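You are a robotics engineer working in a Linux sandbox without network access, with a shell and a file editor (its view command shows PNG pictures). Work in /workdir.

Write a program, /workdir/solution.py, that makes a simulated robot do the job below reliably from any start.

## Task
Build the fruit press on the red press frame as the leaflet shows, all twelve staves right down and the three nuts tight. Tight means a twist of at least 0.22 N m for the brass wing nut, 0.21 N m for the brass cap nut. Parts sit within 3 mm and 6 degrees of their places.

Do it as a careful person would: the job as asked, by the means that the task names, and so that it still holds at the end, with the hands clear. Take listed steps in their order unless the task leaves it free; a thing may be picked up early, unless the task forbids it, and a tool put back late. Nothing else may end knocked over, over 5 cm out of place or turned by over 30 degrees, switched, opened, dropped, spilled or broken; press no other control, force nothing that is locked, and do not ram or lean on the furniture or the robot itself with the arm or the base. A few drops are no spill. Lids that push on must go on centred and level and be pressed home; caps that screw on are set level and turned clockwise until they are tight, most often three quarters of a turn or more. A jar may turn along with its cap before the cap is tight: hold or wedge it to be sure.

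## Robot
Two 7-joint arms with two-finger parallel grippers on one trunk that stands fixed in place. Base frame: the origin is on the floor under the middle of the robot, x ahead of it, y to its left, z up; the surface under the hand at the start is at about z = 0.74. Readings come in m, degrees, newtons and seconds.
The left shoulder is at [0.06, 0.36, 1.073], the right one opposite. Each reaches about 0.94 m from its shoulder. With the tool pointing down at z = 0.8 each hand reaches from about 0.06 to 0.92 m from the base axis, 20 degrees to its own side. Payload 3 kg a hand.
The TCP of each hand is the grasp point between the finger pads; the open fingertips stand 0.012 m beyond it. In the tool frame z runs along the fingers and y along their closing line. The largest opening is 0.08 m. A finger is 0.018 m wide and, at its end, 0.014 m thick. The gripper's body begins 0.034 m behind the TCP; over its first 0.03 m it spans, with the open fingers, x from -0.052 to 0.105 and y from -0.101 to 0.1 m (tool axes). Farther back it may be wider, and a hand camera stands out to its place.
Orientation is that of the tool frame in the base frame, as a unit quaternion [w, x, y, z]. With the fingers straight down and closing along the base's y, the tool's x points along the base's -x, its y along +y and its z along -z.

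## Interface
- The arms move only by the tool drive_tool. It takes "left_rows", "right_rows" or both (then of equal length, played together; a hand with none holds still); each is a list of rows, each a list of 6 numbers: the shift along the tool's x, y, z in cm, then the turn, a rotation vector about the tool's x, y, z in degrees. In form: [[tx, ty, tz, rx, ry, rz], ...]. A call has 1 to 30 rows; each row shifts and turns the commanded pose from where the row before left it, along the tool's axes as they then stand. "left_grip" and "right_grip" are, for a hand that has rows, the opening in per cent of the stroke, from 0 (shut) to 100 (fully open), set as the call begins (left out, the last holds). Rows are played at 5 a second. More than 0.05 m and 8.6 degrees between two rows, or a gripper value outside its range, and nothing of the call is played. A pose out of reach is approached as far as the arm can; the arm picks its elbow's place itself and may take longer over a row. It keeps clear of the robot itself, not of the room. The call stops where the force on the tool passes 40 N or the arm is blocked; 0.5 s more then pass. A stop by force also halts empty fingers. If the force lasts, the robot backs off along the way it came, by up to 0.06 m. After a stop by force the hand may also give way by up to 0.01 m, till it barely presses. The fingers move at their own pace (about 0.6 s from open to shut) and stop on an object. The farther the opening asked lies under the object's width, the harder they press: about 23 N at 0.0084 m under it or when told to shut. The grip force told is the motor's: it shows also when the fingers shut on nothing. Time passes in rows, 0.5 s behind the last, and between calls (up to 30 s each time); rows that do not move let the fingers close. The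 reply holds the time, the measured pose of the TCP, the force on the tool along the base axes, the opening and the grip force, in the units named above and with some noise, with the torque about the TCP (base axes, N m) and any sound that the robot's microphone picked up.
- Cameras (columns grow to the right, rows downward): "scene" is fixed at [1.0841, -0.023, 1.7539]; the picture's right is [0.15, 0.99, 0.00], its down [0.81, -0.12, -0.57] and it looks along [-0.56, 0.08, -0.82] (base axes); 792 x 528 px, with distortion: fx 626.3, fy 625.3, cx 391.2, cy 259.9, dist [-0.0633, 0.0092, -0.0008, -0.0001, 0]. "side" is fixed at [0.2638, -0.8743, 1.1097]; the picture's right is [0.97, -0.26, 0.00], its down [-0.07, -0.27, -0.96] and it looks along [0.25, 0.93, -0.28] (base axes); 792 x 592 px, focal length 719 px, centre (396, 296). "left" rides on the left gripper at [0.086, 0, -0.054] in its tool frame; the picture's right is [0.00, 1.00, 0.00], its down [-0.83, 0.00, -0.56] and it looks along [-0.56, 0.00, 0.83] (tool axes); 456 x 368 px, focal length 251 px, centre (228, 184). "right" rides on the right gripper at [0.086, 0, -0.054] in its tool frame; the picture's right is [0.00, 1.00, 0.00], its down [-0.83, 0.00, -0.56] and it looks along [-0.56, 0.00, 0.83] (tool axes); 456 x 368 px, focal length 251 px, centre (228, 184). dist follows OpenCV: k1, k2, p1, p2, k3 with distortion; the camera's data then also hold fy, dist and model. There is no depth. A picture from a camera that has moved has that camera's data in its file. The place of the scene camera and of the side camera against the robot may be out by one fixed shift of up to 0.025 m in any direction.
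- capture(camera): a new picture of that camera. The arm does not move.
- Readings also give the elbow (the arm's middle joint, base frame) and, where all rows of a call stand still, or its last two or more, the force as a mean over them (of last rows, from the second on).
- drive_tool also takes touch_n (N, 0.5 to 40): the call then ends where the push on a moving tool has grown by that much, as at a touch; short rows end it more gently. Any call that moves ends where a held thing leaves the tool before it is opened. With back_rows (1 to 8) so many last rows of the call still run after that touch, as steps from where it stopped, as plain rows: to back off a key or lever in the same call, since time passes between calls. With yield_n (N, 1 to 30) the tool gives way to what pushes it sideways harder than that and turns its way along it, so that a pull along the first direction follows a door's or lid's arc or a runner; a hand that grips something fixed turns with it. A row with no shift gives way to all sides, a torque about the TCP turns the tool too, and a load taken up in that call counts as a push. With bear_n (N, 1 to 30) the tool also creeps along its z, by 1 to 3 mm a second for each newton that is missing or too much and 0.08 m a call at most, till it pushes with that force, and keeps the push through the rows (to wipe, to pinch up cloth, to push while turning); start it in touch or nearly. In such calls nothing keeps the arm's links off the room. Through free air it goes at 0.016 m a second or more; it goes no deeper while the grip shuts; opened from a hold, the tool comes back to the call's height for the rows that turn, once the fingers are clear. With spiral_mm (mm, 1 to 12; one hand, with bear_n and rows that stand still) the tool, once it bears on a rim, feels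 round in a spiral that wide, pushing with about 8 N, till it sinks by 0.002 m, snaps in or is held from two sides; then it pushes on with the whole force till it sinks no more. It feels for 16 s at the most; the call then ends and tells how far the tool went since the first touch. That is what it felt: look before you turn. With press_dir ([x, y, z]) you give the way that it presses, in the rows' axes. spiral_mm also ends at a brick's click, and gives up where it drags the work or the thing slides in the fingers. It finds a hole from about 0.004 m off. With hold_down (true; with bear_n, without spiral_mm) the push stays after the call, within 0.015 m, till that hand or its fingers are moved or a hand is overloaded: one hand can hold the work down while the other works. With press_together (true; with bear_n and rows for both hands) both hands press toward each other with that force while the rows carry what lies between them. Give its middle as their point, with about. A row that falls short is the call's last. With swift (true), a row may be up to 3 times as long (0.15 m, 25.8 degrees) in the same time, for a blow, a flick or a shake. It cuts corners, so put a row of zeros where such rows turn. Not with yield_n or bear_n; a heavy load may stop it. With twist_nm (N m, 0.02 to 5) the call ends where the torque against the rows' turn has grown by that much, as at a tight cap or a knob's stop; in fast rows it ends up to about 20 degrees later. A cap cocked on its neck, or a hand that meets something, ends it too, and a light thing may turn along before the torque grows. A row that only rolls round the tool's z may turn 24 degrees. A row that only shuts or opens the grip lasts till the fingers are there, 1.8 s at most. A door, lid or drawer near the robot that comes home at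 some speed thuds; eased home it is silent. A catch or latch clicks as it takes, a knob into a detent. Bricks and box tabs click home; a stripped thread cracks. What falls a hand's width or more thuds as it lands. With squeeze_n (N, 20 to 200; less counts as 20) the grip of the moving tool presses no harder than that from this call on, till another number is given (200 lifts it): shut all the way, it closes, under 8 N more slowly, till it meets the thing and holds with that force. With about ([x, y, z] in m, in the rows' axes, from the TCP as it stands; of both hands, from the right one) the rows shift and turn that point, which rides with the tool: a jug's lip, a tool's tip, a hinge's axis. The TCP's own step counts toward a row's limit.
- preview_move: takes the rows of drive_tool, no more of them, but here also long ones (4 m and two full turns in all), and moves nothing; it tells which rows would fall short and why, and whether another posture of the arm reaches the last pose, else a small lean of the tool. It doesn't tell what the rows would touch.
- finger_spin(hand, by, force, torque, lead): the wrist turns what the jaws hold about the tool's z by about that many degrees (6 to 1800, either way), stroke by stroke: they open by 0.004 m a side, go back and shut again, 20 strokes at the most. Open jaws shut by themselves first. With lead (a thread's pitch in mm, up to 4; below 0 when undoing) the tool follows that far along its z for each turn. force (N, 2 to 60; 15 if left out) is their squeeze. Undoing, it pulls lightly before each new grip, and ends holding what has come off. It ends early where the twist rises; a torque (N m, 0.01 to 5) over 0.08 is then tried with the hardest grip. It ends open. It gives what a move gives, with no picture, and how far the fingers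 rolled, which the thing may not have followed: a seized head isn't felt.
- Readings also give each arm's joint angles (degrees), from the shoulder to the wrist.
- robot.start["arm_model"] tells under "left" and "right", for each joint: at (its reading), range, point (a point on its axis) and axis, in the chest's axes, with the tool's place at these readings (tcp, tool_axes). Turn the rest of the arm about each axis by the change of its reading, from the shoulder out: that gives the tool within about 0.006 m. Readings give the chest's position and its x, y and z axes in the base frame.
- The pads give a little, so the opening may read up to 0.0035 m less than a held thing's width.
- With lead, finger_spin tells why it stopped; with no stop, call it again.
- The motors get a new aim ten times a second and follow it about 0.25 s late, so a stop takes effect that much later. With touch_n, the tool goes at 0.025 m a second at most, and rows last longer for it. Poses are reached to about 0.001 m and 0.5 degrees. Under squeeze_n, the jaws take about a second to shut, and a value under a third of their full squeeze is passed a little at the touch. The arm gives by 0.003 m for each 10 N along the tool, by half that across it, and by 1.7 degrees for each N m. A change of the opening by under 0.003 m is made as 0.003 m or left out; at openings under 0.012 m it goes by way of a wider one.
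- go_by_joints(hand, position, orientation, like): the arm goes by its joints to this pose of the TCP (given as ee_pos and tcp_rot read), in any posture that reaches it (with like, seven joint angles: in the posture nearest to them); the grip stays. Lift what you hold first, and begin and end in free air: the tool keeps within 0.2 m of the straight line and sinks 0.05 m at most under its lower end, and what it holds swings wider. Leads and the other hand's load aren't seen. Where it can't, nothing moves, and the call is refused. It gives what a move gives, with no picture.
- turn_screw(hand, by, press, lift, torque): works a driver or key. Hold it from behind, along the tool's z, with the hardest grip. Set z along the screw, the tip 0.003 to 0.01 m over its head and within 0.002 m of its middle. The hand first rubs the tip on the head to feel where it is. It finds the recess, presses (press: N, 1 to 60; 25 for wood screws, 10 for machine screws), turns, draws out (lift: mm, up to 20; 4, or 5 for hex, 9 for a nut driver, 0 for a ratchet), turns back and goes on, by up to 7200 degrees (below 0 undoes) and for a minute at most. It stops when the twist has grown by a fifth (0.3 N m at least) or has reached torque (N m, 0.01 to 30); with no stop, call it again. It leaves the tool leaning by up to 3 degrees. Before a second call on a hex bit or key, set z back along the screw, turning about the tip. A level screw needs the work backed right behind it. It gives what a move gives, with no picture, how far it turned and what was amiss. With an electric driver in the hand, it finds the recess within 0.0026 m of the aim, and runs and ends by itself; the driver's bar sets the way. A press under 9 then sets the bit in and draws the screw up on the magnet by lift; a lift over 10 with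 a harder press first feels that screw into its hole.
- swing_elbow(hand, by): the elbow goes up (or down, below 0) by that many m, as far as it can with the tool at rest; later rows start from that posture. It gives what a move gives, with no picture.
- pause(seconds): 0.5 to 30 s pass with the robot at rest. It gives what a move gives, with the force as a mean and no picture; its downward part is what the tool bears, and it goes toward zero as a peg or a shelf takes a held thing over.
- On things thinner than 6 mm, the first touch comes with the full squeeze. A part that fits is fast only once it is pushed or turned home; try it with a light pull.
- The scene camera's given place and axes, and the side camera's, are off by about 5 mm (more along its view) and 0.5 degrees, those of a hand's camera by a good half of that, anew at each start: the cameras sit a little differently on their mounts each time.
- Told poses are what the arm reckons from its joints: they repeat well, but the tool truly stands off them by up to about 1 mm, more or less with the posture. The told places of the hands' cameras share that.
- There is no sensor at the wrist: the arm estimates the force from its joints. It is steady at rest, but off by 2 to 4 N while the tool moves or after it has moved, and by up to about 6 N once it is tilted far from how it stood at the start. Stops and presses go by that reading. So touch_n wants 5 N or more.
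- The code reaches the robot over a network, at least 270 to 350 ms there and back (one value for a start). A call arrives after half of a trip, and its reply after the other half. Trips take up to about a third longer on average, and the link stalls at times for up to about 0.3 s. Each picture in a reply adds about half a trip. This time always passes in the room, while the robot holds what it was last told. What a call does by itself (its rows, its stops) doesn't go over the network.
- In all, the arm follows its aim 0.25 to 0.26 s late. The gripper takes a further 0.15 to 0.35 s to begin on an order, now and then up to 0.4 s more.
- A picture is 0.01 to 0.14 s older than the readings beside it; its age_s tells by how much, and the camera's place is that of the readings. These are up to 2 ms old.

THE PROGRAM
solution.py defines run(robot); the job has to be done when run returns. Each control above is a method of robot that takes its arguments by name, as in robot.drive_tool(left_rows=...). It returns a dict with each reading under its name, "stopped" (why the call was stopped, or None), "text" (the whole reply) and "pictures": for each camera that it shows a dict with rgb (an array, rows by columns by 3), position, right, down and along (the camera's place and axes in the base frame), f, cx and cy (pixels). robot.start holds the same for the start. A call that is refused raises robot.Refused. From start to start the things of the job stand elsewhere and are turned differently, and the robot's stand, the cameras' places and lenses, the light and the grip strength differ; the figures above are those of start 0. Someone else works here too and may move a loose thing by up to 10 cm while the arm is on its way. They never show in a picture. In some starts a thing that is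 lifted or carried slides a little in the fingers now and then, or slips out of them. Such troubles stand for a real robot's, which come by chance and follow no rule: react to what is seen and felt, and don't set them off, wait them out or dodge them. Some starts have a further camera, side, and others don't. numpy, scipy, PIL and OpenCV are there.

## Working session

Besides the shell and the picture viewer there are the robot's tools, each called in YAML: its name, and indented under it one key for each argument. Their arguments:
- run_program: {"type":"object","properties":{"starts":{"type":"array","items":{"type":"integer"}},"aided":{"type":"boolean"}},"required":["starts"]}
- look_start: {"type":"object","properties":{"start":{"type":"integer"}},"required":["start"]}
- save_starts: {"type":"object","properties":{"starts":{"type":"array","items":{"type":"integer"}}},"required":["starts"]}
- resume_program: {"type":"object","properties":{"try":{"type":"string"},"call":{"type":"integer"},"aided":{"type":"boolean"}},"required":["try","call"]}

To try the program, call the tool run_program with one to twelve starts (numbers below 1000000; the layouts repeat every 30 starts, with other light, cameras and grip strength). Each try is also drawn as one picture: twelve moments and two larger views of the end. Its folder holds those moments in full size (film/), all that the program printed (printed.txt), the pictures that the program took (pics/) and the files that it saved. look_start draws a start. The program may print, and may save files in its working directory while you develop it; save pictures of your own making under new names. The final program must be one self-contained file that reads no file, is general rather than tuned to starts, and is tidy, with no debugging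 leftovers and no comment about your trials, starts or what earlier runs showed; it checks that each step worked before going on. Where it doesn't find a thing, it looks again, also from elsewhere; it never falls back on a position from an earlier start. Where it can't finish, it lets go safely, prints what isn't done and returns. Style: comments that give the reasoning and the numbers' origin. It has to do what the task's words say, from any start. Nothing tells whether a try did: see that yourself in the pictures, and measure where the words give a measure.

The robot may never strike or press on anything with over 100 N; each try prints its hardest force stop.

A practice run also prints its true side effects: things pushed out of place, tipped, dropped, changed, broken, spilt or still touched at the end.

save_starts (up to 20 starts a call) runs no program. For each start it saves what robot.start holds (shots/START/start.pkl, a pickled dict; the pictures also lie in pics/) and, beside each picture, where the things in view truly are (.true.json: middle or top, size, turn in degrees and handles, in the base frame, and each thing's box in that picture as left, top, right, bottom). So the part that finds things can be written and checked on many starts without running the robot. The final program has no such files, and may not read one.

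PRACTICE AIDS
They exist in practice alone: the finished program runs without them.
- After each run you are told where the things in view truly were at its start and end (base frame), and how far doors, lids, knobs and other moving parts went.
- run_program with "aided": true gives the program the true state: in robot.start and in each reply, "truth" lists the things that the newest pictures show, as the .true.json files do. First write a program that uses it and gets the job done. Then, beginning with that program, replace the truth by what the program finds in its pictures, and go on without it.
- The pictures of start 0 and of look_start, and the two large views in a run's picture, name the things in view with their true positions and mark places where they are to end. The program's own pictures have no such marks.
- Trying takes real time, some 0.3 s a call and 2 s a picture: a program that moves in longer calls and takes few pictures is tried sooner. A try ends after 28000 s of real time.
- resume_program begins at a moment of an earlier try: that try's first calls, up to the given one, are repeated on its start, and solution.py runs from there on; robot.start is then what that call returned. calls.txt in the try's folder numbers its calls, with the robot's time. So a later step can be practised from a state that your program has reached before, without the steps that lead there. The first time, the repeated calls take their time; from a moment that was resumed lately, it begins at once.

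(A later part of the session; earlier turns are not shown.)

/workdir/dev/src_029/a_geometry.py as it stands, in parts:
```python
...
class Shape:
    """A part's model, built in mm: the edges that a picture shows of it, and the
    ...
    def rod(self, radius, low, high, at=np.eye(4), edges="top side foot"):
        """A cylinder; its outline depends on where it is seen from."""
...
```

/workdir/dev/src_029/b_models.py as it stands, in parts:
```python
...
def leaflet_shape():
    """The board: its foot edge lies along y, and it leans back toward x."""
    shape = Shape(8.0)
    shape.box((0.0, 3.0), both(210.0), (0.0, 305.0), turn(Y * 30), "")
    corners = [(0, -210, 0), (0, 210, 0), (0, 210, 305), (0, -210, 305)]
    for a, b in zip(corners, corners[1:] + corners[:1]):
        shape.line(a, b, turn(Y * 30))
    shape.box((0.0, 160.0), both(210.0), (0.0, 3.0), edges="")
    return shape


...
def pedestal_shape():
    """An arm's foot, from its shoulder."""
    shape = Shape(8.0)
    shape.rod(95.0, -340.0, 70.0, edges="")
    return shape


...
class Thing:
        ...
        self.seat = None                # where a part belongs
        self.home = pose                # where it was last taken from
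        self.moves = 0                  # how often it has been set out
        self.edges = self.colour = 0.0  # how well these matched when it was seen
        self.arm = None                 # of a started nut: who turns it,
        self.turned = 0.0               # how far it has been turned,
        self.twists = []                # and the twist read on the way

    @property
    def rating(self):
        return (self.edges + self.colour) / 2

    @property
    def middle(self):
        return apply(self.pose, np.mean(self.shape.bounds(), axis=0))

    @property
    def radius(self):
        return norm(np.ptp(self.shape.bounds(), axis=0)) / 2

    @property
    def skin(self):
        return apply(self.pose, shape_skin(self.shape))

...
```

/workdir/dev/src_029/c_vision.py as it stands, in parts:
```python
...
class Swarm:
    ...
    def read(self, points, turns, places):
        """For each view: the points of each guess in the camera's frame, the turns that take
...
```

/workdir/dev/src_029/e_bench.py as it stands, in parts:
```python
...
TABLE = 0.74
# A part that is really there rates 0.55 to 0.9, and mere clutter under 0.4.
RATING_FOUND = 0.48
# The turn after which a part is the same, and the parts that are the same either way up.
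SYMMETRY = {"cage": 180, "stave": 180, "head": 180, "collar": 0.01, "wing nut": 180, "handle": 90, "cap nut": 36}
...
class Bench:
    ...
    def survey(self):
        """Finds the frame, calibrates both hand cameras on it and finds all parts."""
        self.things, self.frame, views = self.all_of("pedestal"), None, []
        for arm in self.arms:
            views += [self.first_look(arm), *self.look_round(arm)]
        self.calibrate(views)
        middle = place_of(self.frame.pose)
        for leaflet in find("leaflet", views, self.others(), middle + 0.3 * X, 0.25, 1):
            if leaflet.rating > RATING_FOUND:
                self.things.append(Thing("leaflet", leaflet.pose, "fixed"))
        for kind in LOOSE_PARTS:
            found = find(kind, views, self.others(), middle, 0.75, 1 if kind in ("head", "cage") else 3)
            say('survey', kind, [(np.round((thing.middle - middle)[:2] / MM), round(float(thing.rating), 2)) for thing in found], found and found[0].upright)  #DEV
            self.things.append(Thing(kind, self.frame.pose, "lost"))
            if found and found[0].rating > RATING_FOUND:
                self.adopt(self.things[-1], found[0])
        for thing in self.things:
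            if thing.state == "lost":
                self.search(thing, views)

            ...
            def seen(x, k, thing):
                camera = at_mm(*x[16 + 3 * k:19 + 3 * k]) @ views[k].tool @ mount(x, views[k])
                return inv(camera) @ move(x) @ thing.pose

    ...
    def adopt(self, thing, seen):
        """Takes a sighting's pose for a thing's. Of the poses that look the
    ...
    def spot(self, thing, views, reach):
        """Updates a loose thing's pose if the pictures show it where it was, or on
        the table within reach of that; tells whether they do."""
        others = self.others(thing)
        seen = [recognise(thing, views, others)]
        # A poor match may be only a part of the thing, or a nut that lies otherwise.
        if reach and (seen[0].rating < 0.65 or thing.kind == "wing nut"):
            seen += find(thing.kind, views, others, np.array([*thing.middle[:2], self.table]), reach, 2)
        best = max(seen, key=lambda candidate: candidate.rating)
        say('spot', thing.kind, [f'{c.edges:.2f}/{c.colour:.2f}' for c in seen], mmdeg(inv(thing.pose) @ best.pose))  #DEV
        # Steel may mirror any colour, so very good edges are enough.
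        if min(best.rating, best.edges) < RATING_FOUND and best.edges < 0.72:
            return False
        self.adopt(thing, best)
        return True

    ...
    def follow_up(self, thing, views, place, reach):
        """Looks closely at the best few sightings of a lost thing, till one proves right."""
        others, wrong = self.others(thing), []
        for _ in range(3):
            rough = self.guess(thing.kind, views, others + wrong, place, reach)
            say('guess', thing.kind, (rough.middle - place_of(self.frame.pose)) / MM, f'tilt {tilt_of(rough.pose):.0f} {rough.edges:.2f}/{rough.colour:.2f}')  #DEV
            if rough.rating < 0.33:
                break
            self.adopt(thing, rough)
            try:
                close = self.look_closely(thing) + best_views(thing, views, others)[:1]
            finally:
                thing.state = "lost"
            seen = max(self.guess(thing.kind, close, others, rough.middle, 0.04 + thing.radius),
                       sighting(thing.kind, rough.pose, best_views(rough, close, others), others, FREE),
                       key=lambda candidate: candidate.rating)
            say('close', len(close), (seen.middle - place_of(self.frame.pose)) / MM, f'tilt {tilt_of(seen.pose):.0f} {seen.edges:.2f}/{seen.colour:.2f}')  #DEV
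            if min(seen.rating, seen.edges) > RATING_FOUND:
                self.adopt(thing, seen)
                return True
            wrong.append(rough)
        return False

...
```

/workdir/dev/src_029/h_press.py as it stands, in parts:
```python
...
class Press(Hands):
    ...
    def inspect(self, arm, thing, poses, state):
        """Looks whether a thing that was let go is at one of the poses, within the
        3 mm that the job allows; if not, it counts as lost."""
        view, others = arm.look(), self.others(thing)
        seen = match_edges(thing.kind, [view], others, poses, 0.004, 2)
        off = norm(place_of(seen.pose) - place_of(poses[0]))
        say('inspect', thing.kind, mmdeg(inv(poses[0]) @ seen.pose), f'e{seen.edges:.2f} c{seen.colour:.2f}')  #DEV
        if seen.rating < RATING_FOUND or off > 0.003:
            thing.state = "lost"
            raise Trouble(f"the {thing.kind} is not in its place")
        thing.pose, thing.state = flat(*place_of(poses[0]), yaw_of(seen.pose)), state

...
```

View /workdir/start0/pics/000_scene.png

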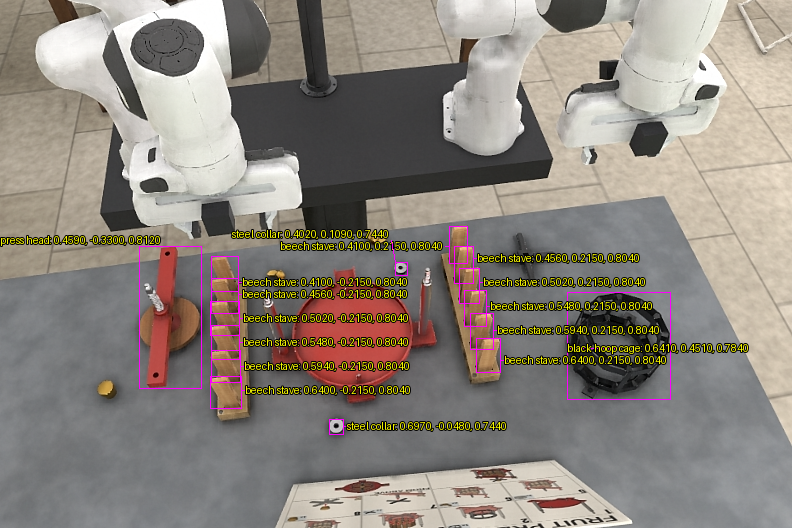

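```bash
cd /workdir; python - <<'E'
import re
def sub(f,a,b,n=1):
    s=open(f).read(); assert s.count(a)>=1,(f,a); assert n==0 or s.count(a)==n,(f,a,s.count(a)); open(f,'w').write(s.replace(a,b))
A,B,C,D,E_,F,G,H=[f'/workdir/src/{n}.py' for n in 'a_geometry b_models c_vision d_arm e_bench f_grips g_hands h_press'.split()]
# leaflet colours, pedestal
sub(B,'''    """The board: its foot edge lies along y, and it leans back toward x."""
    shape = Shape(8.0)''','''    """The board: its foot edge lies along y, and it leans back toward x."""
    shape = Shape(8.0, "white red wood black")''')
sub(B,'''    """An arm's foot, from its shoulder."""
    shape = Shape(8.0)
    shape.rod(95.0, -340.0, 70.0, edges="")''','''    """An arm's foot, from its shoulder, with the room that the other arm keeps round it."""
    shape = Shape(8.0)
    shape.rod(120.0, -340.0, 90.0, edges="")''')
sub(B,'''    @property
    def middle(self):''','''    @property
    def convincing(self):
        """A part that is really there rates 0.55 to 0.9, and mere clutter under 0.4.
        Polished metal may mirror any colour, so very good edges make up for a poor one."""
        return min(self.rating, self.edges) > 0.48 or (self.edges > 0.72 and self.colour > 0.1)

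    @property
    def middle(self):''')
sub(E_,'''# A part that is really there rates 0.55 to 0.9, and mere clutter under 0.4.
RATING_FOUND = 0.48
''','')
sub(E_,'if leaflet.rating > RATING_FOUND:','if leaflet.convincing:')
sub(E_,'if found and found[0].rating > RATING_FOUND:','if found and found[0].convincing:')
sub(E_,'''        # Steel may mirror any colour, so very good edges are enough.
        if min(best.rating, best.edges) < RATING_FOUND and best.edges < 0.72:
            return False
        self.adopt(thing, best)
        return True''','''        if best.convincing:
            self.adopt(thing, best)
        return best.convincing''')
sub(E_,'if min(seen.rating, seen.edges) > RATING_FOUND:','if seen.convincing and seen.colour > 0.3:')
sub(E_,'if rough.rating < 0.33:','if rough.rating < 0.33 or rough.colour < 0.2:')
sub(H,'if seen.rating < RATING_FOUND or off > 0.003:','if not seen.convincing or off > 0.003:')
E
grep -h "\] guess\|\] close" runs/026*/say.txt runs/029_start{30,33,41,46,47,48}/say.txt | cut -d']' -f2- | cut -c1-70 | paste - - | cut -c1-140; grep -n RATING_FOUND src/*.py; python - <<'E'
exec(open('/workdir/dev/lib.py').read())
for run in sorted(glob.glob('/workdir/runs/029*')):
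    pass
E
grep -h "survey" runs/029*/say.txt runs/026*/say.txt | sed 's/.*survey \([a-z ]*\) \[(array([^)]*), \([0-9.]*\)).*/\1 \2/' | sort | awk '{k=$1; if(k!=p){printf "\n%s:",k;n=0}; if(n++<6)printf " %s",$NF; p=k}'
```

```text
 guess stave [-101.6 151.6 5.3] tilt 90 0.61/0.87	 close 5 [-101.3 152.6 6. ] tilt 90 0.69/0.88
 guess stave [ -94.2 -213.7 63.9] tilt 1 0.73/0.58	 close 5 [ -93. -214.6 62.8] tilt 180 0.77/0.70
 guess stave [ -94.3 -230.6 34.5] tilt 91 0.65/0.73	 close 5 [ -94. -231.4 35.8] tilt 90 0.63/0.79
 guess stave [ -21.5 -531. 13.1] tilt 90 0.64/0.84	 close 5 [ -22.5 -530.7 12.6] tilt 90 0.64/0.91
 guess stave [ -55.6 -213.7 64.1] tilt 173 0.68/0.40	 close 5 [ -55.1 -214.3 64. ] tilt 172 0.71/0.78
 guess stave [ -3. -214.4 64.9] tilt 1 0.76/0.39	 close 4 [ -2.1 -214.1 64.1] tilt 0 0.80/0.79
 guess stave [ 36.7 -215.4 63.7] tilt 7 0.75/0.55	 close 5 [ 37.2 -215. 64.1] tilt 8 0.76/0.75
 guess collar [ 71.8 159. 4.3] tilt 0 0.82/0.73	 close 5 [ 71.7 159.4 4.4] tilt 0 0.82/0.67
 guess collar [ 71.6 158.8 4.3] tilt 0 0.81/0.74	 close 5 [ 71.9 159.3 4.2] tilt 1 0.83/0.68
 guess collar [ 71.9 159.1 4.1] tilt 0 0.83/0.74	 close 5 [ 71.5 159.2 4.5] tilt 0 0.80/0.66
 guess collar [ 71.8 159. 5.2] tilt 171 0.84/0.79	 close 5 [ 71.8 159.3 4.7] tilt 1 0.84/0.67
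 guess collar [ 71.6 158.8 4. ] tilt 0 0.82/0.75	 close 5 [ 71.7 159.2 4.4] tilt 0 0.83/0.72
 guess collar [-117.6 479.5 4.4] tilt 0 0.90/0.70	 close 5 [-117.5 479.8 3.8] tilt 0 0.82/0.67
 guess stave [-182. 151. 17.6] tilt 100 0.70/0.85	 close 5 [-180.8 149.2 17.6] tilt 100 0.75/0.92
 guess stave [-196. 127.4 3. ] tilt 90 0.66/0.91	 close 5 [-195.3 126.9 4.4] tilt 90 0.78/0.92
 guess stave [-93.5 214.7 63.3] tilt 179 0.75/0.57	 close 5 [-92.1 215.5 62.7] tilt 180 0.82/0.81
 guess stave [-47.8 214.5 63.9] tilt 180 0.74/0.60	 close 5 [-47. 214.6 63.2] tilt 0 0.81/0.78
 guess stave [-54.9 215. 63.1] tilt 8 0.75/0.56	 close 5 [-54.2 214.7 63.2] tilt 172 0.85/0.79
 guess stave [ 37.9 215.1 64.1] tilt 172 0.81/0.55	 close 5 [ 38.5 215.1 63. ] tilt 8 0.83/0.82
 guess stave [ 55.1 167.8 5.1] tilt 90 0.69/0.89	 close 5 [ 55.2 167.5 4.8] tilt 90 0.76/0.90
 guess stave [ 139.1 -222.1 5.5] tilt 90 0.74/0.92	 close 5 [ 138.1 -222.5 4.6] tilt 90 0.71/0.92
 guess stave [ 83.5 -215. 63.7] tilt 9 0.75/0.65	 close 5 [ 95.9 -210.4 67.4] tilt 21 0.51/0.51
 guess stave [ 83.6 -215.5 63.9] tilt 8 0.79/0.73	 close 5 [ 95.8 -208.4 68.3] tilt 158 0.53/0.51
 guess stave [ 89.9 -212.5 66.2] tilt 15 0.64/0.67	 close 5 [ 90.1 -215.3 65.3] tilt 166 0.62/0.58
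 guess collar [-170.8 -528.6 4.6] tilt 0 0.78/0.71	 close 5 [-170.7 -529.1 4.4] tilt 0 0.77/0.67
 guess stave [ 28.3 -174.4 30.3] tilt 99 0.59/0.80	 close 5 [ 28.7 -174.2 27.7] tilt 97 0.64/0.81
 guess collar [ 162.7 -139.5 4.8] tilt 0 0.77/0.71	 close 4 [ 162.3 -141.5 4.8] tilt 0 0.74/0.67
 guess wing nut [-110.7 65.6 8.4] tilt 90 0.76/0.73	 close 5 [-112. 64.7 9.2] tilt 90 0.73/0.65
 guess collar [ 34.9 380.5 3.7] tilt 0 0.86/0.75	 close 5 [ 34.5 380. 3.7] tilt 0 0.82/0.68
 guess wing nut [-131.5 76. 8.2] tilt 90 0.75/0.67	 close 5 [-131.9 75.4 7.8] tilt 90 0.79/0.66
 guess wing nut [ -29.4 -512.5 11.6] tilt 0 0.75/0.40	 close 5 [ -29.2 -513.7 11.3] tilt 0 0.83/0.77
 guess stave [ 82.6 107.8 5.6] tilt 90 0.68/0.88	 close 5 [ 82.6 109.2 5.4] tilt 90 0.69/0.90
 guess wing nut [-120.8 -99.5 8.2] tilt 90 0.70/0.79	 close 5 [-121.5 -98.8 7.3] tilt 90 0.66/0.80
 guess wing nut [-96.6 -48.1 8.6] tilt 90 0.60/0.42	 close 5 [-97.4 -47.7 7.9] tilt 90 0.73/0.46
 guess handle [-45.2 493.9 3.2] tilt 1 0.72/0.53	 close 5 [-46.4 493.6 6.6] tilt 0 0.80/0.56
 guess stave [-139.6 216.6 64.8] tilt 0 0.75/0.89	 close 5 [-140.2 216.3 64.4] tilt 0 0.86/0.88
 guess wing nut [ -90.6 -422.4 7.8] tilt 90 0.69/0.61	 close 5 [ -90.4 -421.9 8. ] tilt 91 0.77/0.82
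 guess handle [-100.8 352.2 6.3] tilt 0 0.41/0.51	 close 5 [-99.1 363.7 5. ] tilt 0 0.56/0.53
 guess stave [ 90.4 214.7 63.8] tilt 179 0.63/0.81	 close 5 [ 90.4 214.7 63.6] tilt 180 0.69/0.84
 guess stave [ -93.7 -214.7 64.7] tilt 0 0.63/0.35	 close 5 [ -93.7 -214.6 63.7] tilt 0 0.74/0.83
 guess stave [ -2.4 -214.5 63.5] tilt 178 0.62/0.67	 close 5 [ -1.4 -215. 63.9] tilt 179 0.70/0.79
 guess collar [-159.6 21.7 3.6] tilt 0 0.86/0.74	 close 5 [-159.6 22.2 4.2] tilt 0 0.80/0.68
 guess handle [-149.6 380.2 5.8] tilt 0 0.58/0.51	 close 5 [-151.3 382.4 5.7] tilt 0 0.64/0.58
 guess collar [ 66.2 -146.3 5.1] tilt 170 0.80/0.75	 close 5 [ 66.1 -145.9 3.6] tilt 0 0.72/0.69
 guess collar [ 66.5 -146.3 3.9] tilt 0 0.73/0.75	 close 5 [ 66.3 -146.2 3.7] tilt 2 0.77/0.69
 guess collar [ 105.9 -135.6 4. ] tilt 172 0.81/0.73	 close 5 [ 106. -135.7 4. ] tilt 3 0.75/0.63
 guess collar [ -60.4 -369.9 4. ] tilt 0 0.87/0.62	 close 5 [ -59.8 -369.6 3.5] tilt 2 0.79/0.69
 guess wing nut [ -68.3 -406.1 8.6] tilt 90 0.72/0.59	 close 5 [ -67.8 -406.1 7.4] tilt 91 0.63/0.82
 guess cap nut [ 1.5 -455.1 12.1] tilt 90 0.76/0.72	 close 5 [ 1.4 -452.2 14. ] tilt 174 0.45/0.77
 guess cap nut [-146.4 -208.3 10.8] tilt 89 0.90/0.31	 close 3 [-146.3 -210.4 13.8] tilt 91 0.59/0.07
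 guess cap nut [-145.4 220.8 10.9] tilt 88 0.86/0.29	 close 4 [-145.6 222. 11.3] tilt 87 0.63/0.13
 guess cap nut [ 2.2 -455.7 23.5] tilt 98 0.47/0.65	 close 5 [ 1.4 -452.6 14.2] tilt 171 0.45/0.78
 guess cap nut [ 97.7 -203.4 10. ] tilt 96 0.86/0.03	 close 4 [ 96.3 -209.2 12.8] tilt 93 0.59/0.11
 guess cap nut [ 97.7 -207.8 10.1] tilt 96 0.88/0.04	 close 4 [ 96.3 -206.8 12.7] tilt 94 0.59/0.09
 guess cap nut [-145.2 210. 12.3] tilt 94 0.73/0.15	 close 4 [-146.8 214.5 13.6] tilt 93 0.57/0.15
 guess cap nut [-145.1 221.8 12.1] tilt 94 0.69/0.15	 close 4 [-146.3 222.7 13.8] tilt 91 0.60/0.10
 guess cap nut [-10. 215. 7.8] tilt 51 0.77/0.05	 close 4 [ 38.4 200.9 11.7] tilt 100 0.71/0.06
 guess cap nut [-50.6 226.5 -6.9] tilt 105 0.87/0.00	 close 4 [ 4.3 207.2 19.2] tilt 28 0.69/0.09
 guess cap nut [ 4.6 202.1 17.9] tilt 76 0.77/0.07	 close 5 [ 5.2 200.5 9.4] tilt 80 0.69/0.00
 guess cap nut [ 95. 214.1 12.6] tilt 90 0.70/0.12	 close 4 [ 94.7 214.7 12.6] tilt 94 0.60/0.06
 guess cap nut [-145.2 215.4 17.1] tilt 84 0.75/0.24	 close 4 [-145.7 223.2 13.1] tilt 91 0.65/0.08
 guess cap nut [-98.9 209.4 11.1] tilt 141 0.73/0.31	 close 4 [-96.5 213.9 12. ] tilt 66 0.70/0.20
 guess cap nut [-50.9 213. 10.7] tilt 35 0.74/0.31	 close 4 [ -8.2 217.7 16.5] tilt 28 0.58/0.15
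 guess cap nut [ 96.3 212.9 15.1] tilt 93 0.79/0.19	 close 5 [ 94.8 212.2 10.3] tilt 87 0.72/0.13
 guess cap nut [ 46.5 189.9 5.2] tilt 52 0.90/0.00	 close 5 [ 94.8 212. 10.6] tilt 86 0.68/0.15
 guess cap nut [ -3.5 204.9 19.9] tilt 37 0.65/0.10	 close 5 [ 10.6 201.9 9.9] tilt 85 0.62/0.00
 guess cap nut [ 1.8 -452.7 16.7] tilt 60 0.51/0.80	 close 5 [ 2.9 -452.3 11.6] tilt 78 0.61/0.80
 guess stave [ -2.5 215.1 64.4] tilt 0 0.82/0.66	 close 5 [ -3.2 215.5 64.6] tilt 0 0.79/0.87
 guess wing nut [-214. -58. 8.] tilt 90 0.75/0.78	 close 5 [-214.5 -57.6 8.1] tilt 90 0.76/0.78
 guess cap nut [-112.4 -382.7 16.7] tilt 75 0.68/0.63	 close 5 [-111.2 -380.5 13.1] tilt 93 0.81/0.84
 guess cap nut [ 32.4 -432.7 17. ] tilt 106 0.54/0.70	 close 5 [ 33. -433. 12.8] tilt 76 0.79/0.81
 guess cap nut [ 169.5 -479.6 16.7] tilt 167 0.72/0.45	 close 5 [ 167.2 -478.8 14.9] tilt 180 0.86/0.75
 guess cap nut [ 18.5 -433.3 11.7] tilt 77 0.74/0.78	 close 5 [ 18. -433.3 13. ] tilt 77 0.80/0.82

cage: 0.61 0.63 0.65 0.66 0.67 0.67
cap: 0.7 0.7 0.7 0.71 0.72 0.73
collar: 0.66 0.7 0.71 0.72 0.72 0.73
handle: 0.33 0.46 0.46 0.49 0.55 0.55
head: 0.62 0.7 0.79 0.79 0.8 0.82
wing: 0.62 0.66 0.68 0.68 0.69 0.71
```

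```bash
cd /workdir; wc -l src/*.py; cat dev/build.sh; ls dev; ls -d runs/* 2>/dev/null | tail -5; ls
```

```text
   231 src/a_geometry.py
   324 src/b_models.py
   510 src/c_vision.py
   226 src/d_arm.py
   298 src/e_bench.py
   204 src/f_grips.py
   404 src/g_hands.py
   211 src/h_press.py
  2408 total
cd /workdir; cat src/[a-z]_*.py "$@" > solution.py
ba.py
base.py
build.sh
cov.py
crop.py
dry.py
ex1.py
ex2.py
ex3.py
ex4.py
ex5.py
ex6.py
ex7.py
ex8.py
f1.json
f1.py
f2.json
f2.py
f3.json
f3.py
f4.py
f5.py
geo.py
harness.py
last.sh
layouts.pkl
layouts.py
lib.py
m1.py
ortho.py
res.sh
sfit.py
sheet.py
show.py
src_026
src_029
src_ctx3
src_ctx4
src_ctx5
t1.py
t10.py
t11.py
t12.py
t13.py
t14.py
t15.py
t16.py
t17.py
t18.py
t19.py
t2.py
t20.py
t21.py
t22.py
t23.py
t24.py
t3.py
t4.py
t5.py
t6.py
t7.py
t8.py
t9.py
tr.sh
tw.py
x23.py
x24.py
x25.py
zo.py
zoom.py
runs/029_start46
runs/029_start47
runs/029_start48
runs/029_start49
runs/030_start35
dev
pics
runs
shots
solution.py
src
start0
v
```

```bash
cd /workdir; cat src/a_geometry.py src/b_models.py
```

```text
import contextlib
import dataclasses
import functools
import itertools

import cv2
import numpy as np
from scipy import ndimage, optimize
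from scipy.spatial.transform import Rotation

MM = 0.001
X, Y, Z = np.eye(3)


# --------------------------------------------------------------------------
# Poses are 4 x 4 matrices; lengths are in metres and angles in degrees.
# --------------------------------------------------------------------------

def shift(x=0.0, y=0.0, z=0.0):
    pose = np.eye(4)
    pose[:3, 3] = x, y, z
    return pose


def turn(rotvec):
    pose = np.eye(4)
    pose[:3, :3] = cv2.Rodrigues(np.radians(np.asarray(rotvec, float)))[0]
    return pose


def flat(x, y, z, yaw=0.0):
    """An upright pose."""
    return shift(x, y, z) @ turn(Z * yaw)


def from_axes(x_axis, y_axis, z_axis, origin):
    u, _, v = np.linalg.svd(np.column_stack([x_axis, y_axis, z_axis]))
    pose = shift(*origin)
    pose[:3, :3] = u @ v
    return pose


def nudge(six):
    """A small pose from three shifts in mm and three turns in degrees."""
    return shift(*(np.asarray(six[:3]) * MM)) @ turn(six[3:6])


def inv(pose):
    out = np.eye(4)
    out[:3, :3] = pose[:3, :3].T
    out[:3, 3] = -out[:3, :3] @ pose[:3, 3]
    return out


def apply(pose, points):
    return np.asarray(points, float) @ pose[:3, :3].T + pose[:3, 3]


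def place_of(pose):
    return pose[:3, 3].copy()


def rotvec_of(pose):
    return Rotation.from_matrix(pose[:3, :3]).as_rotvec(degrees=True)


def yaw_of(pose):
    return float(np.degrees(np.arctan2(pose[1, 0], pose[0, 0])))


def tilt_of(pose):
    return float(np.degrees(np.arccos(np.clip(pose[2, 2], -1, 1))))


def wrap(angle, period=360.0):
    return (angle + period / 2) % period - period / 2


def norm(vector):
    return float(np.linalg.norm(vector))


def unit(vector):
    return np.asarray(vector, float) / norm(vector)


def polygon(radius, corners, start=0.0):
    angles = np.radians(start + np.arange(corners) * 360.0 / corners)
    return radius * np.column_stack([np.cos(angles), np.sin(angles)])


def crosses(normals, offsets, starts, points, eye):
    """Whether the line from each point to the eye runs through one of the convex
    solids, whose planes n.p <= d begin in the lists at starts."""
    rate = (normals @ (eye - points).T).astype(np.float32)
    rate[rate == 0] = 1e-12
    share = (offsets[:, None] - normals @ points.T).astype(np.float32) / rate
    enter = np.maximum.reduceat(share * (rate < 0), starts)
    leave = np.minimum.reduceat(np.where(rate > 0, share, np.float32(1)), starts)
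    return (np.minimum(leave, 1) > np.maximum(enter, 0)).any(axis=0)


class Shape:
    """A part's model, built in mm: the edges that a picture shows of it, and the
    convex solids that it is made of. What is added gets its points a step apart
    and has the colour that is set then; of several, the first is its main one."""

    MOTLEY = "white red wood black brass"

    def __init__(self, step, colour=MOTLEY):
        self.step, self.colour = step, colour
        self.points = np.zeros((0, 3))
        self.tangents = np.zeros((0, 3))
        self.rods = []
        self.solids = []
        self.colours = []

    def _add(self, points, tangents, at):
        self.points = np.vstack([self.points, apply(at, points * MM)])
        self.tangents = np.vstack([self.tangents, tangents @ at[:3, :3].T])

    def line(self, a, b, at=np.eye(4)):
        a, b = np.asarray(a, float), np.asarray(b, float)
        count = max(1, int(norm(b - a) / self.step + 0.37))
        share = (np.arange(count)[:, None] + 0.5) / count
        self._add(a + share * (b - a), np.tile(unit(b - a), (count, 1)), at)

    def loop(self, outline, z, at=np.eye(4)):
        for a, b in zip(outline, np.roll(outline, -1, axis=0)):
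            self.line([*a, z], [*b, z], at)

    def circle(self, radius, z, at=np.eye(4)):
        ring = polygon(1.0, max(12, int(6.3 * radius / self.step + 0.37)), 5.0)
        zero = np.zeros((len(ring), 1))
        self._add(np.hstack([ring * radius, zero + z]),
                  np.hstack([-ring[:, 1:], ring[:, :1], zero]), at)

    def solid(self, outline, low, high, at=np.eye(4)):
        """A prism over a convex, anticlockwise outline, as planes n.p <= d."""
        outline = np.asarray(outline, float)
        sides = np.roll(outline, -1, axis=0) - outline
        normals = np.column_stack([sides[:, 1], -sides[:, 0], 0 * sides[:, 0]])
        normals /= np.linalg.norm(normals, axis=1, keepdims=True)
        offsets = np.r_[np.sum(normals[:, :2] * outline, axis=1), high, -low] * MM
        normals = np.vstack([normals, Z, -Z]) @ at[:3, :3].T
        corners = np.vstack([np.column_stack([outline, np.full(len(outline), z)])
                             for z in (low, high)])
        self.solids.append((normals, offsets + normals @ at[:3, 3], apply(at, corners * MM)))
        self.colours.append(self.colour)

    def prism(self, outline, low, high, at=np.eye(4), edges="top side foot"):
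        self.solid(outline, low, high, at)
        if "top" in edges:
            self.loop(outline, high, at)
        if "foot" in edges:
            self.loop(outline, low, at)
        if "side" in edges:
            for corner in outline:
                self.line([*corner, low], [*corner, high], at)

    def box(self, x, y, z, at=np.eye(4), edges="top side foot"):
        self.prism(rectangle(x, y), *z, at, edges)

    def rod(self, radius, low, high, at=np.eye(4), edges="top side foot"):
        """A cylinder; its outline depends on where it is seen from."""
        self.solid(polygon(radius * 0.985, 16), low, high, at)
        if "top" in edges:
            self.circle(radius, high, at)
        if "foot" in edges:
            self.circle(radius, low, at)
        if "side" in edges:
            count = max(2, int((high - low) / self.step + 0.37))
            heights = low + (np.arange(count) + 0.5) / count * (high - low)
            self.rods.append((at, radius * MM, heights * MM))

    def edges_from(self, eye):
        """Points and directions of all edges, seen from eye (in the part's frame)."""
        points, tangents = [self.points], [self.tangents]
        for at, radius, heights in self.rods:
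            ex, ey, _ = apply(inv(at), eye)
            spread = np.arccos(min(1.0, radius / max(np.hypot(ex, ey), 1e-9)))
            for angle in np.arctan2(ey, ex) + np.array([spread, -spread]):
                foot = radius * np.array([np.cos(angle), np.sin(angle), 0.0])
                points.append(apply(at, foot + heights[:, None] * Z))
                tangents.append(np.tile(at[:3, 2], (len(heights), 1)))
        return np.vstack(points), np.vstack(tangents)

    def hides(self, points, eye):
        """Which points have one of the solids between them and the eye. The solids
        count as 0.15 mm smaller, so that none hides its own edges."""
        hidden = np.zeros(len(points), bool)
        if self.solids:
            low, high = self.bounds()
            near = crosses(np.vstack([np.eye(3), -np.eye(3)]), np.r_[high, -low], [0], points, eye)
            normals, offsets, starts = self.planes()
            if near.any():
                hidden[near] = crosses(normals, offsets - 0.15 * MM, starts, points[near], eye)
        return hidden

    @functools.cache
    def corners(self):
        return np.vstack([corners for _, _, corners in self.solids])

    @functools.cache
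    def bounds(self):
        return self.corners().min(axis=0), self.corners().max(axis=0)

    @functools.cache
    def planes(self):
        """All solids' planes in one list, and where each solid's begin in it."""
        normals, offsets, _ = zip(*self.solids)
        return np.vstack(normals), np.concatenate(offsets), np.cumsum([0, *map(len, offsets)])[:-1]

    @functools.cache
    def filling(self):
        """Some 60 points spread through the solids."""
        points = np.random.default_rng(0).uniform(*self.bounds(), (4000, 3))
        normals, offsets, starts = self.planes()
        return points[np.maximum.reduceat(points @ normals.T - offsets, starts, axis=1).min(axis=1) < 0][:60]


def rectangle(x, y):
    return np.array([(x[0], y[0]), (x[1], y[0]), (x[1], y[1]), (x[0], y[1])], float)


def both(half):
    return -half, half


def at_mm(x=0.0, y=0.0, z=0.0):
    return shift(x * MM, y * MM, z * MM)


# --------------------------------------------------------------------------
# The parts. Sizes (mm) are measured on the parts themselves; each part's
# frame has its origin in the middle of its foot and z up, as it is built in.
# --------------------------------------------------------------------------

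POST_Y, POST_SHOULDER, POST_TOP = 125.0, 184.0, 217.0
TRAY_FLOOR, PIN_X, PIN_TOP = 45.0, 86.0, 59.0
RACK_Y, RACK_X, RACK_PITCH, RACK_FLOOR, RACK_TOP = 215.0, -25.0, 46.0, 4.0, 23.7
CAGE_TOP, SLOT_RADIUS = 88.0, 66.0
STAVE_LENGTH = 120.0
BAR_FOOT, BAR_TOP, SQUARE_FOOT, SQUARE_TOP, SPINDLE_TOP = 42.0, 57.5, 122.0, 131.0, 143.5
COLLAR_TOP, HANDLE_TOP, CAP_TOP = 8.0, 12.0, 24.0
HUB_RADIUS, WING_TIP_X, WING_TIP_Z = 8.5, 20.8, 15.1
FINGERTIP = 12.3    # beyond the TCP


def frame_shape():
    shape = Shape(5.0, "red")
    shape.solid(polygon(103.0, 24), 36.0, TRAY_FLOOR)
    shape.circle(104.0, 55.8)
    shape.circle(100.6, 55.8)
    shape.circle(100.6, TRAY_FLOOR)
    for k in range(24):
        shape.box((100.8, 103.0), both(13.4), (36.0, 55.8), turn(Z * 15 * k), "")
    shape.box((-135.5, -100.0), both(18.7), (39.0, 53.5), edges="")     # spout
    shape.box(both(25.0), both(146.5), (0.0, 8.5), edges="top")
    shape.box((-72.0, 112.0), both(20.0), (0.0, 8.5), edges="")
    shape.colour = Shape.MOTLEY     # the polished steel mirrors what is round it
    for side in (-1, 1):
        post, pin = at_mm(y=side * POST_Y), at_mm(x=side * PIN_X)
        shape.rod(7.85, 8.5, POST_SHOULDER - 2, post, "top side")
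        shape.rod(3.6, POST_SHOULDER - 2, POST_TOP - 0.5, post, "")
        shape.circle(3.0, POST_TOP, post)
        shape.rod(4.0, TRAY_FLOOR, PIN_TOP - 2.6, pin, "side")
        shape.circle(2.0, PIN_TOP, pin)
    return shape


def rack_shape():
    shape = Shape(6.0, "wood")
    shape.box(both(132.0), both(25.0), (0.0, RACK_TOP), edges="top side")
    return shape


def stave_shape():
    """x is across its thickness. Both ends are chamfered by 1.8 mm. Only they show
    how it has slid along its length, so their edges get the more points."""
    shape = Shape(6.0, "wood")
    shape.box(both(5.0), both(13.0), (3.0, STAVE_LENGTH - 3.0), edges="side")
    shape.step = 1.2
    for z in (3.0, STAVE_LENGTH - 3.0):
        shape.loop(rectangle(both(5.0), both(13.0)), z)
    shape.box(both(3.2), both(11.2), (0.0, STAVE_LENGTH), edges="top foot")
    return shape


def lugs_shape(step=2.0):
    """The cage's two lugs, along y."""
    shape = Shape(step, "black")
    for angle in (90, -90):
        shape.box((74.0, 96.9), both(10.8), (0.0, 4.0), turn(Z * angle), "top foot")
        for z in (0.0, 4.0):
            shape.circle(4.5, z, turn(Z * angle) @ at_mm(x=PIN_X))
    return shape


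def cage_shape():
    """Two twelve-sided double hoops on six straps."""
    shape = lugs_shape(5.0)
    spread = np.tan(np.radians(15))

    def wall(inner, outer):
        return [(inner, -inner * spread), (outer, -outer * spread),
                (outer, outer * spread), (inner, inner * spread)]

    for k, (low, high) in itertools.product(range(12), ((0.0, 14.2), (70.1, CAGE_TOP))):
        side = turn(Z * (15 + 30 * k))
        shape.solid(wall(72.0, 73.5), low, high, side)
        shape.solid(wall(58.5, 60.0), low, high, side)
        shape.solid([(62.0, -2.4), (74.5, -5.4), (74.5, 5.4), (62.0, 2.4)], low, high - 2,
                    turn(Z * 30 * k))
        for radius, z in itertools.product((58.5, 73.5), (low, high)):
            half = radius * spread - 2.0
            shape.line((radius, -half, z), (radius, half, z), side)
    for k in range(6):
        shape.box((74.7, 77.3), both(3.9), (0.0, 84.0), turn(Z * 60 * k), "side")
    return shape


def head_shape():
    """The bar (along x) with its spindle and pressing plate."""
    shape = Shape(4.0, "red")
    shape.box(both(140.0), both(14.0), (BAR_FOOT, BAR_TOP))
    for side in (-1, 1):
        shape.circle(4.5, BAR_TOP, at_mm(x=side * POST_Y))
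    shape.rod(13.0, BAR_TOP, 65.3, edges="top side")
    shape.rod(12.0, 12.6, BAR_FOOT, edges="")
    shape.colour = "wood"
    shape.rod(55.0, 0.0, 12.6, edges="top foot")
    shape.colour = "white"
    shape.rod(7.0, 65.3, SQUARE_FOOT, edges="side")
    shape.step = 2.0
    shape.box(both(5.0), both(5.0), (SQUARE_FOOT, SQUARE_TOP), edges="top side")
    shape.rod(3.6, SQUARE_TOP, SPINDLE_TOP - 0.5, edges="")
    shape.circle(3.0, SPINDLE_TOP)
    return shape


def collar_shape():
    shape = Shape(1.5, "white")
    shape.rod(12.0, 0.0, COLLAR_TOP)
    shape.circle(4.0, COLLAR_TOP)
    return shape


def wing_nut_shape():
    """The wings stand out along x."""
    shape = Shape(1.5, "brass")
    shape.rod(HUB_RADIUS, 0.0, 13.1)
    shape.circle(4.1, 13.1)
    shape.circle(4.1, 0.0)
    wing = np.array([(8.0, 3.5), (15.2, 6.4), (WING_TIP_X, WING_TIP_Z), (18.8, 23.6),
                     (13.0, 22.7), (8.0, 14.7)])
    for angle in (0, 180):
        shape.prism(wing, -2.0, 2.0, turn(Z * angle) @ turn(X * 90), "top foot")
    return shape


def handle_shape():
    shape = Shape(2.5, "black")
    shape.box(both(14.0), both(14.0), (0.0, HANDLE_TOP), edges="top side")
    shape.loop(rectangle(both(5.5), both(5.5)), HANDLE_TOP)
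    for k in range(4):
        arm = turn(Z * 90 * k)
        shape.rod(6.2, 14.0, 56.0, arm @ at_mm(z=6.0) @ turn(Y * 90), "side")
        shape.box((56.0, 60.0), both(3.0), (3.0, 9.0), arm, "")
    return shape


def cap_nut_shape():
    """A ten-sided knob, with corners on x, over a round foot."""
    shape = Shape(1.5, "brass")
    shape.prism(polygon(13.9, 10), 15.5, CAP_TOP - 0.3, edges="top")
    shape.rod(11.0, 0.0, 11.0, edges="side foot")
    shape.circle(4.1, 0.0)
    shape.rod(12.0, 11.0, 15.5, edges="")
    return shape


def stud_shape():
    """The end of any of the three threaded studs, from its tip."""
    shape = Shape(1.0, "white")
    shape.circle(3.0, 0.0)
    shape.rod(3.6, -16.0, -1.5, edges="side")
    return shape


def leaflet_shape():
    """The board: its foot edge lies along y, and it leans back toward x."""
    shape = Shape(8.0, "white red wood black")
    shape.box((0.0, 3.0), both(210.0), (0.0, 305.0), turn(Y * 30), "")
    corners = [(0, -210, 0), (0, 210, 0), (0, 210, 305), (0, -210, 305)]
    for a, b in zip(corners, corners[1:] + corners[:1]):
        shape.line(a, b, turn(Y * 30))
    shape.box((0.0, 160.0), both(210.0), (0.0, 3.0), edges="")
    return shape


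def surround_shape():
    """Whatever shows beyond the table's top, from the frame's foot, and 20 mm of that top."""
    shape = Shape(8.0)
    for x, y in (((-2000, -240), both(2000)), ((430, 2000), both(2000)), (both(500), (700, 2000)), (both(500), (-2000, -700))):
        shape.box(x, y, (-1.0, 0.0), edges="")
    return shape


def pedestal_shape():
    """An arm's foot, from its shoulder, with the room that the other arm keeps round it."""
    shape = Shape(8.0)
    shape.rod(120.0, -340.0, 90.0, edges="")
    return shape


def pad_shape(gap):
    """The edges of the black pads that a hand's camera sees, in the tool's
    frame. Their places are known, so they tell where that camera sits."""
    shape = Shape(1.0)
    for side in (-1, 1):
        at = at_mm(y=side * gap / MM / 2)
        shape.line((8.7, side * 2, -5.45), (8.7, side * 8, -5.45), at)
        shape.line((-8.7, side * 2, -5.55), (-8.7, side * 7, -5.55), at)
        shape.line((8.7, side * 9.47, -4.5), (8.7, side * 9.47, 7.5), at)
        shape.line((8.8, side * 14.4, -4.5), (8.8, side * 14.3, 7.5), at)
        shape.line((7.5, side * 1.5, 10.55), (7.5, side * 8, 10.55), at)
    return shape


@functools.lru_cache(maxsize=32)
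def finger_shape(gap):
    """What both fingers hide, in the tool's frame, with a little to spare."""
    shape = Shape(1.0)
    for angle in (0, 180):
        at = turn(Z * angle) @ at_mm(y=gap / MM / 2)
        shape.box(both(9.5), (-1.6, 15.2), (-6.2, FINGERTIP), at, "")
        shank = [(8.0, -5.0), (8.0, -45.0), (28.0, -45.0), (28.0, -30.0), (15.5, -5.0)]
        shape.solid(shank, -11.5, 11.5, at @ turn(Z * 90) @ turn(X * 90))
    return shape


def box_skin(x, y, z, step=8.0):
    """Points (m) over the faces of a box (mm)."""
    axes = [np.linspace(low, high, int(np.ceil((high - low) / step)) + 1) for low, high in (x, y, z)]
    grid = np.stack(np.meshgrid(*axes, indexing="ij"), axis=-1)
    outer = np.ones(grid.shape[:3], bool)
    outer[1:-1, 1:-1, 1:-1] = False
    return grid[outer] * MM


@functools.cache
def hand_skin(side):
    """The hand behind the fingers: its slim body, the lump opposite the camera,
    the camera on its stalk, and the round last link, whose button block stands
    out aslant toward the arm's own side (1 left, -1 right)."""
    link = [np.column_stack([polygon(45 * MM, 30), np.full(30, z * MM)]) for z in range(-160, -99, 10)]
    block = apply(turn(Z * (180 - 45 * side)), box_skin((40, 89), both(25), (-152, -106)))
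    return np.vstack([
        box_skin(both(20), both(101), (-44, -34)), box_skin(both(24), both(102), (-80, -46)),
        box_skin(both(28), both(102), (-130, -84), 10), box_skin((-52, -24), both(20), (-96, -45)),
        box_skin((68, 106), both(18), (-74, -35)), box_skin((30, 68), both(8), (-100, -66)), block, *link])


@functools.lru_cache(maxsize=32)
def finger_skin(gap):
    half = gap / MM / 2
    one = np.vstack([box_skin(both(9), (half, half + 14.4), (-6, FINGERTIP), 5),
                     box_skin(both(10.5), (half + 8, half + 20), (-18, -6), 6),
                     box_skin(both(10.5), (half + 8, half + 27), (-34, -18), 8)])
    return np.vstack([one, one * (1, -1, 1)])


@functools.cache
def shape_skin(shape):
    """Points over a part, to keep it clear of the others while it is carried."""
    points = np.vstack([shape.corners(), shape.points])
    _, first = np.unique(np.round(points / (6 * MM)), axis=0, return_index=True)
    return points[first]


SHAPES = {"frame": frame_shape(), "rack": rack_shape(), "leaflet": leaflet_shape(),
          "cage": cage_shape(), "stave": stave_shape(), "head": head_shape(),
          "collar": collar_shape(), "wing nut": wing_nut_shape(), "handle": handle_shape(),
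          "cap nut": cap_nut_shape(), "stud": stud_shape(), "surround": surround_shape(),
          "lugs": lugs_shape(), "pedestal": pedestal_shape()}


class Thing:
    """Something on the table. Its state is "fixed", or for a part "loose" (or "lost",
    while its pose is not known), then "started" (a nut on its thread) and "built in"."""

    def __init__(self, kind, pose, state="loose"):
        self.kind, self.pose, self.state = kind, pose, state
        self.shape = SHAPES[kind]
        self.seat = None                # where a part belongs
        self.home = pose                # where it was last taken from
        self.moves = 0                  # how often it has been set out
        self.edges = self.colour = 0.0  # how well these matched when it was seen
        self.arm = None                 # of a started nut: who turns it,
        self.turned = 0.0               # how far it has been turned,
        self.twists = []                # and the twist read on the way

    @property
    def rating(self):
        return (self.edges + self.colour) / 2

    @property
    def convincing(self):
        """A part that is really there rates 0.55 to 0.9, and mere clutter under 0.4.
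        Polished metal may mirror any colour, so very good edges make up for a poor one."""
        return min(self.rating, self.edges) > 0.48 or (self.edges > 0.72 and self.colour > 0.1)

    @property
    def middle(self):
        return apply(self.pose, np.mean(self.shape.bounds(), axis=0))

    @property
    def radius(self):
        return norm(np.ptp(self.shape.bounds(), axis=0)) / 2

    @property
    def skin(self):
        return apply(self.pose, shape_skin(self.shape))

    @property
    def upright(self):
        return tilt_of(self.pose) < 20.0

    @property
    def on_its_side(self):
        """Whether it is a wing nut that lies on its hub, rolled onto a wing or not."""
        return self.kind == "wing nut" and abs(self.pose[2, 1]) > 0.88 and abs(self.pose[2, 2]) < 0.2

    def upended(self):
        """Its pose upside down in the same place."""
        return self.pose @ shift(z=self.shape.bounds()[1][2]) @ turn(X * 180)


def clearance(points, radii, things, enough=0.03):
    """The least distance from these balls to the things, up to enough. Taken to
    the solids' face planes, it errs on the safe side near corners."""
    least, columns = enough, np.vstack([points.T, np.ones(len(points))]).astype(np.float32)
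    radii = np.broadcast_to(radii, len(points))
    for thing in things:
        if least < 0:
            break
        local = inv(thing.pose)[:3].astype(np.float32) @ columns
        low, high = np.float32(thing.shape.bounds())[..., None]
        near = np.maximum(low - local, local - high).max(axis=0) - radii < least
        if near.any():
            normals, offsets, starts = thing.shape.planes()
            gaps = np.maximum.reduceat(local[:, near].T @ np.float32(normals.T) - np.float32(offsets), starts, axis=1)
            least = min(least, float((gaps.min(axis=1) - radii[near]).min()))
    return least
```

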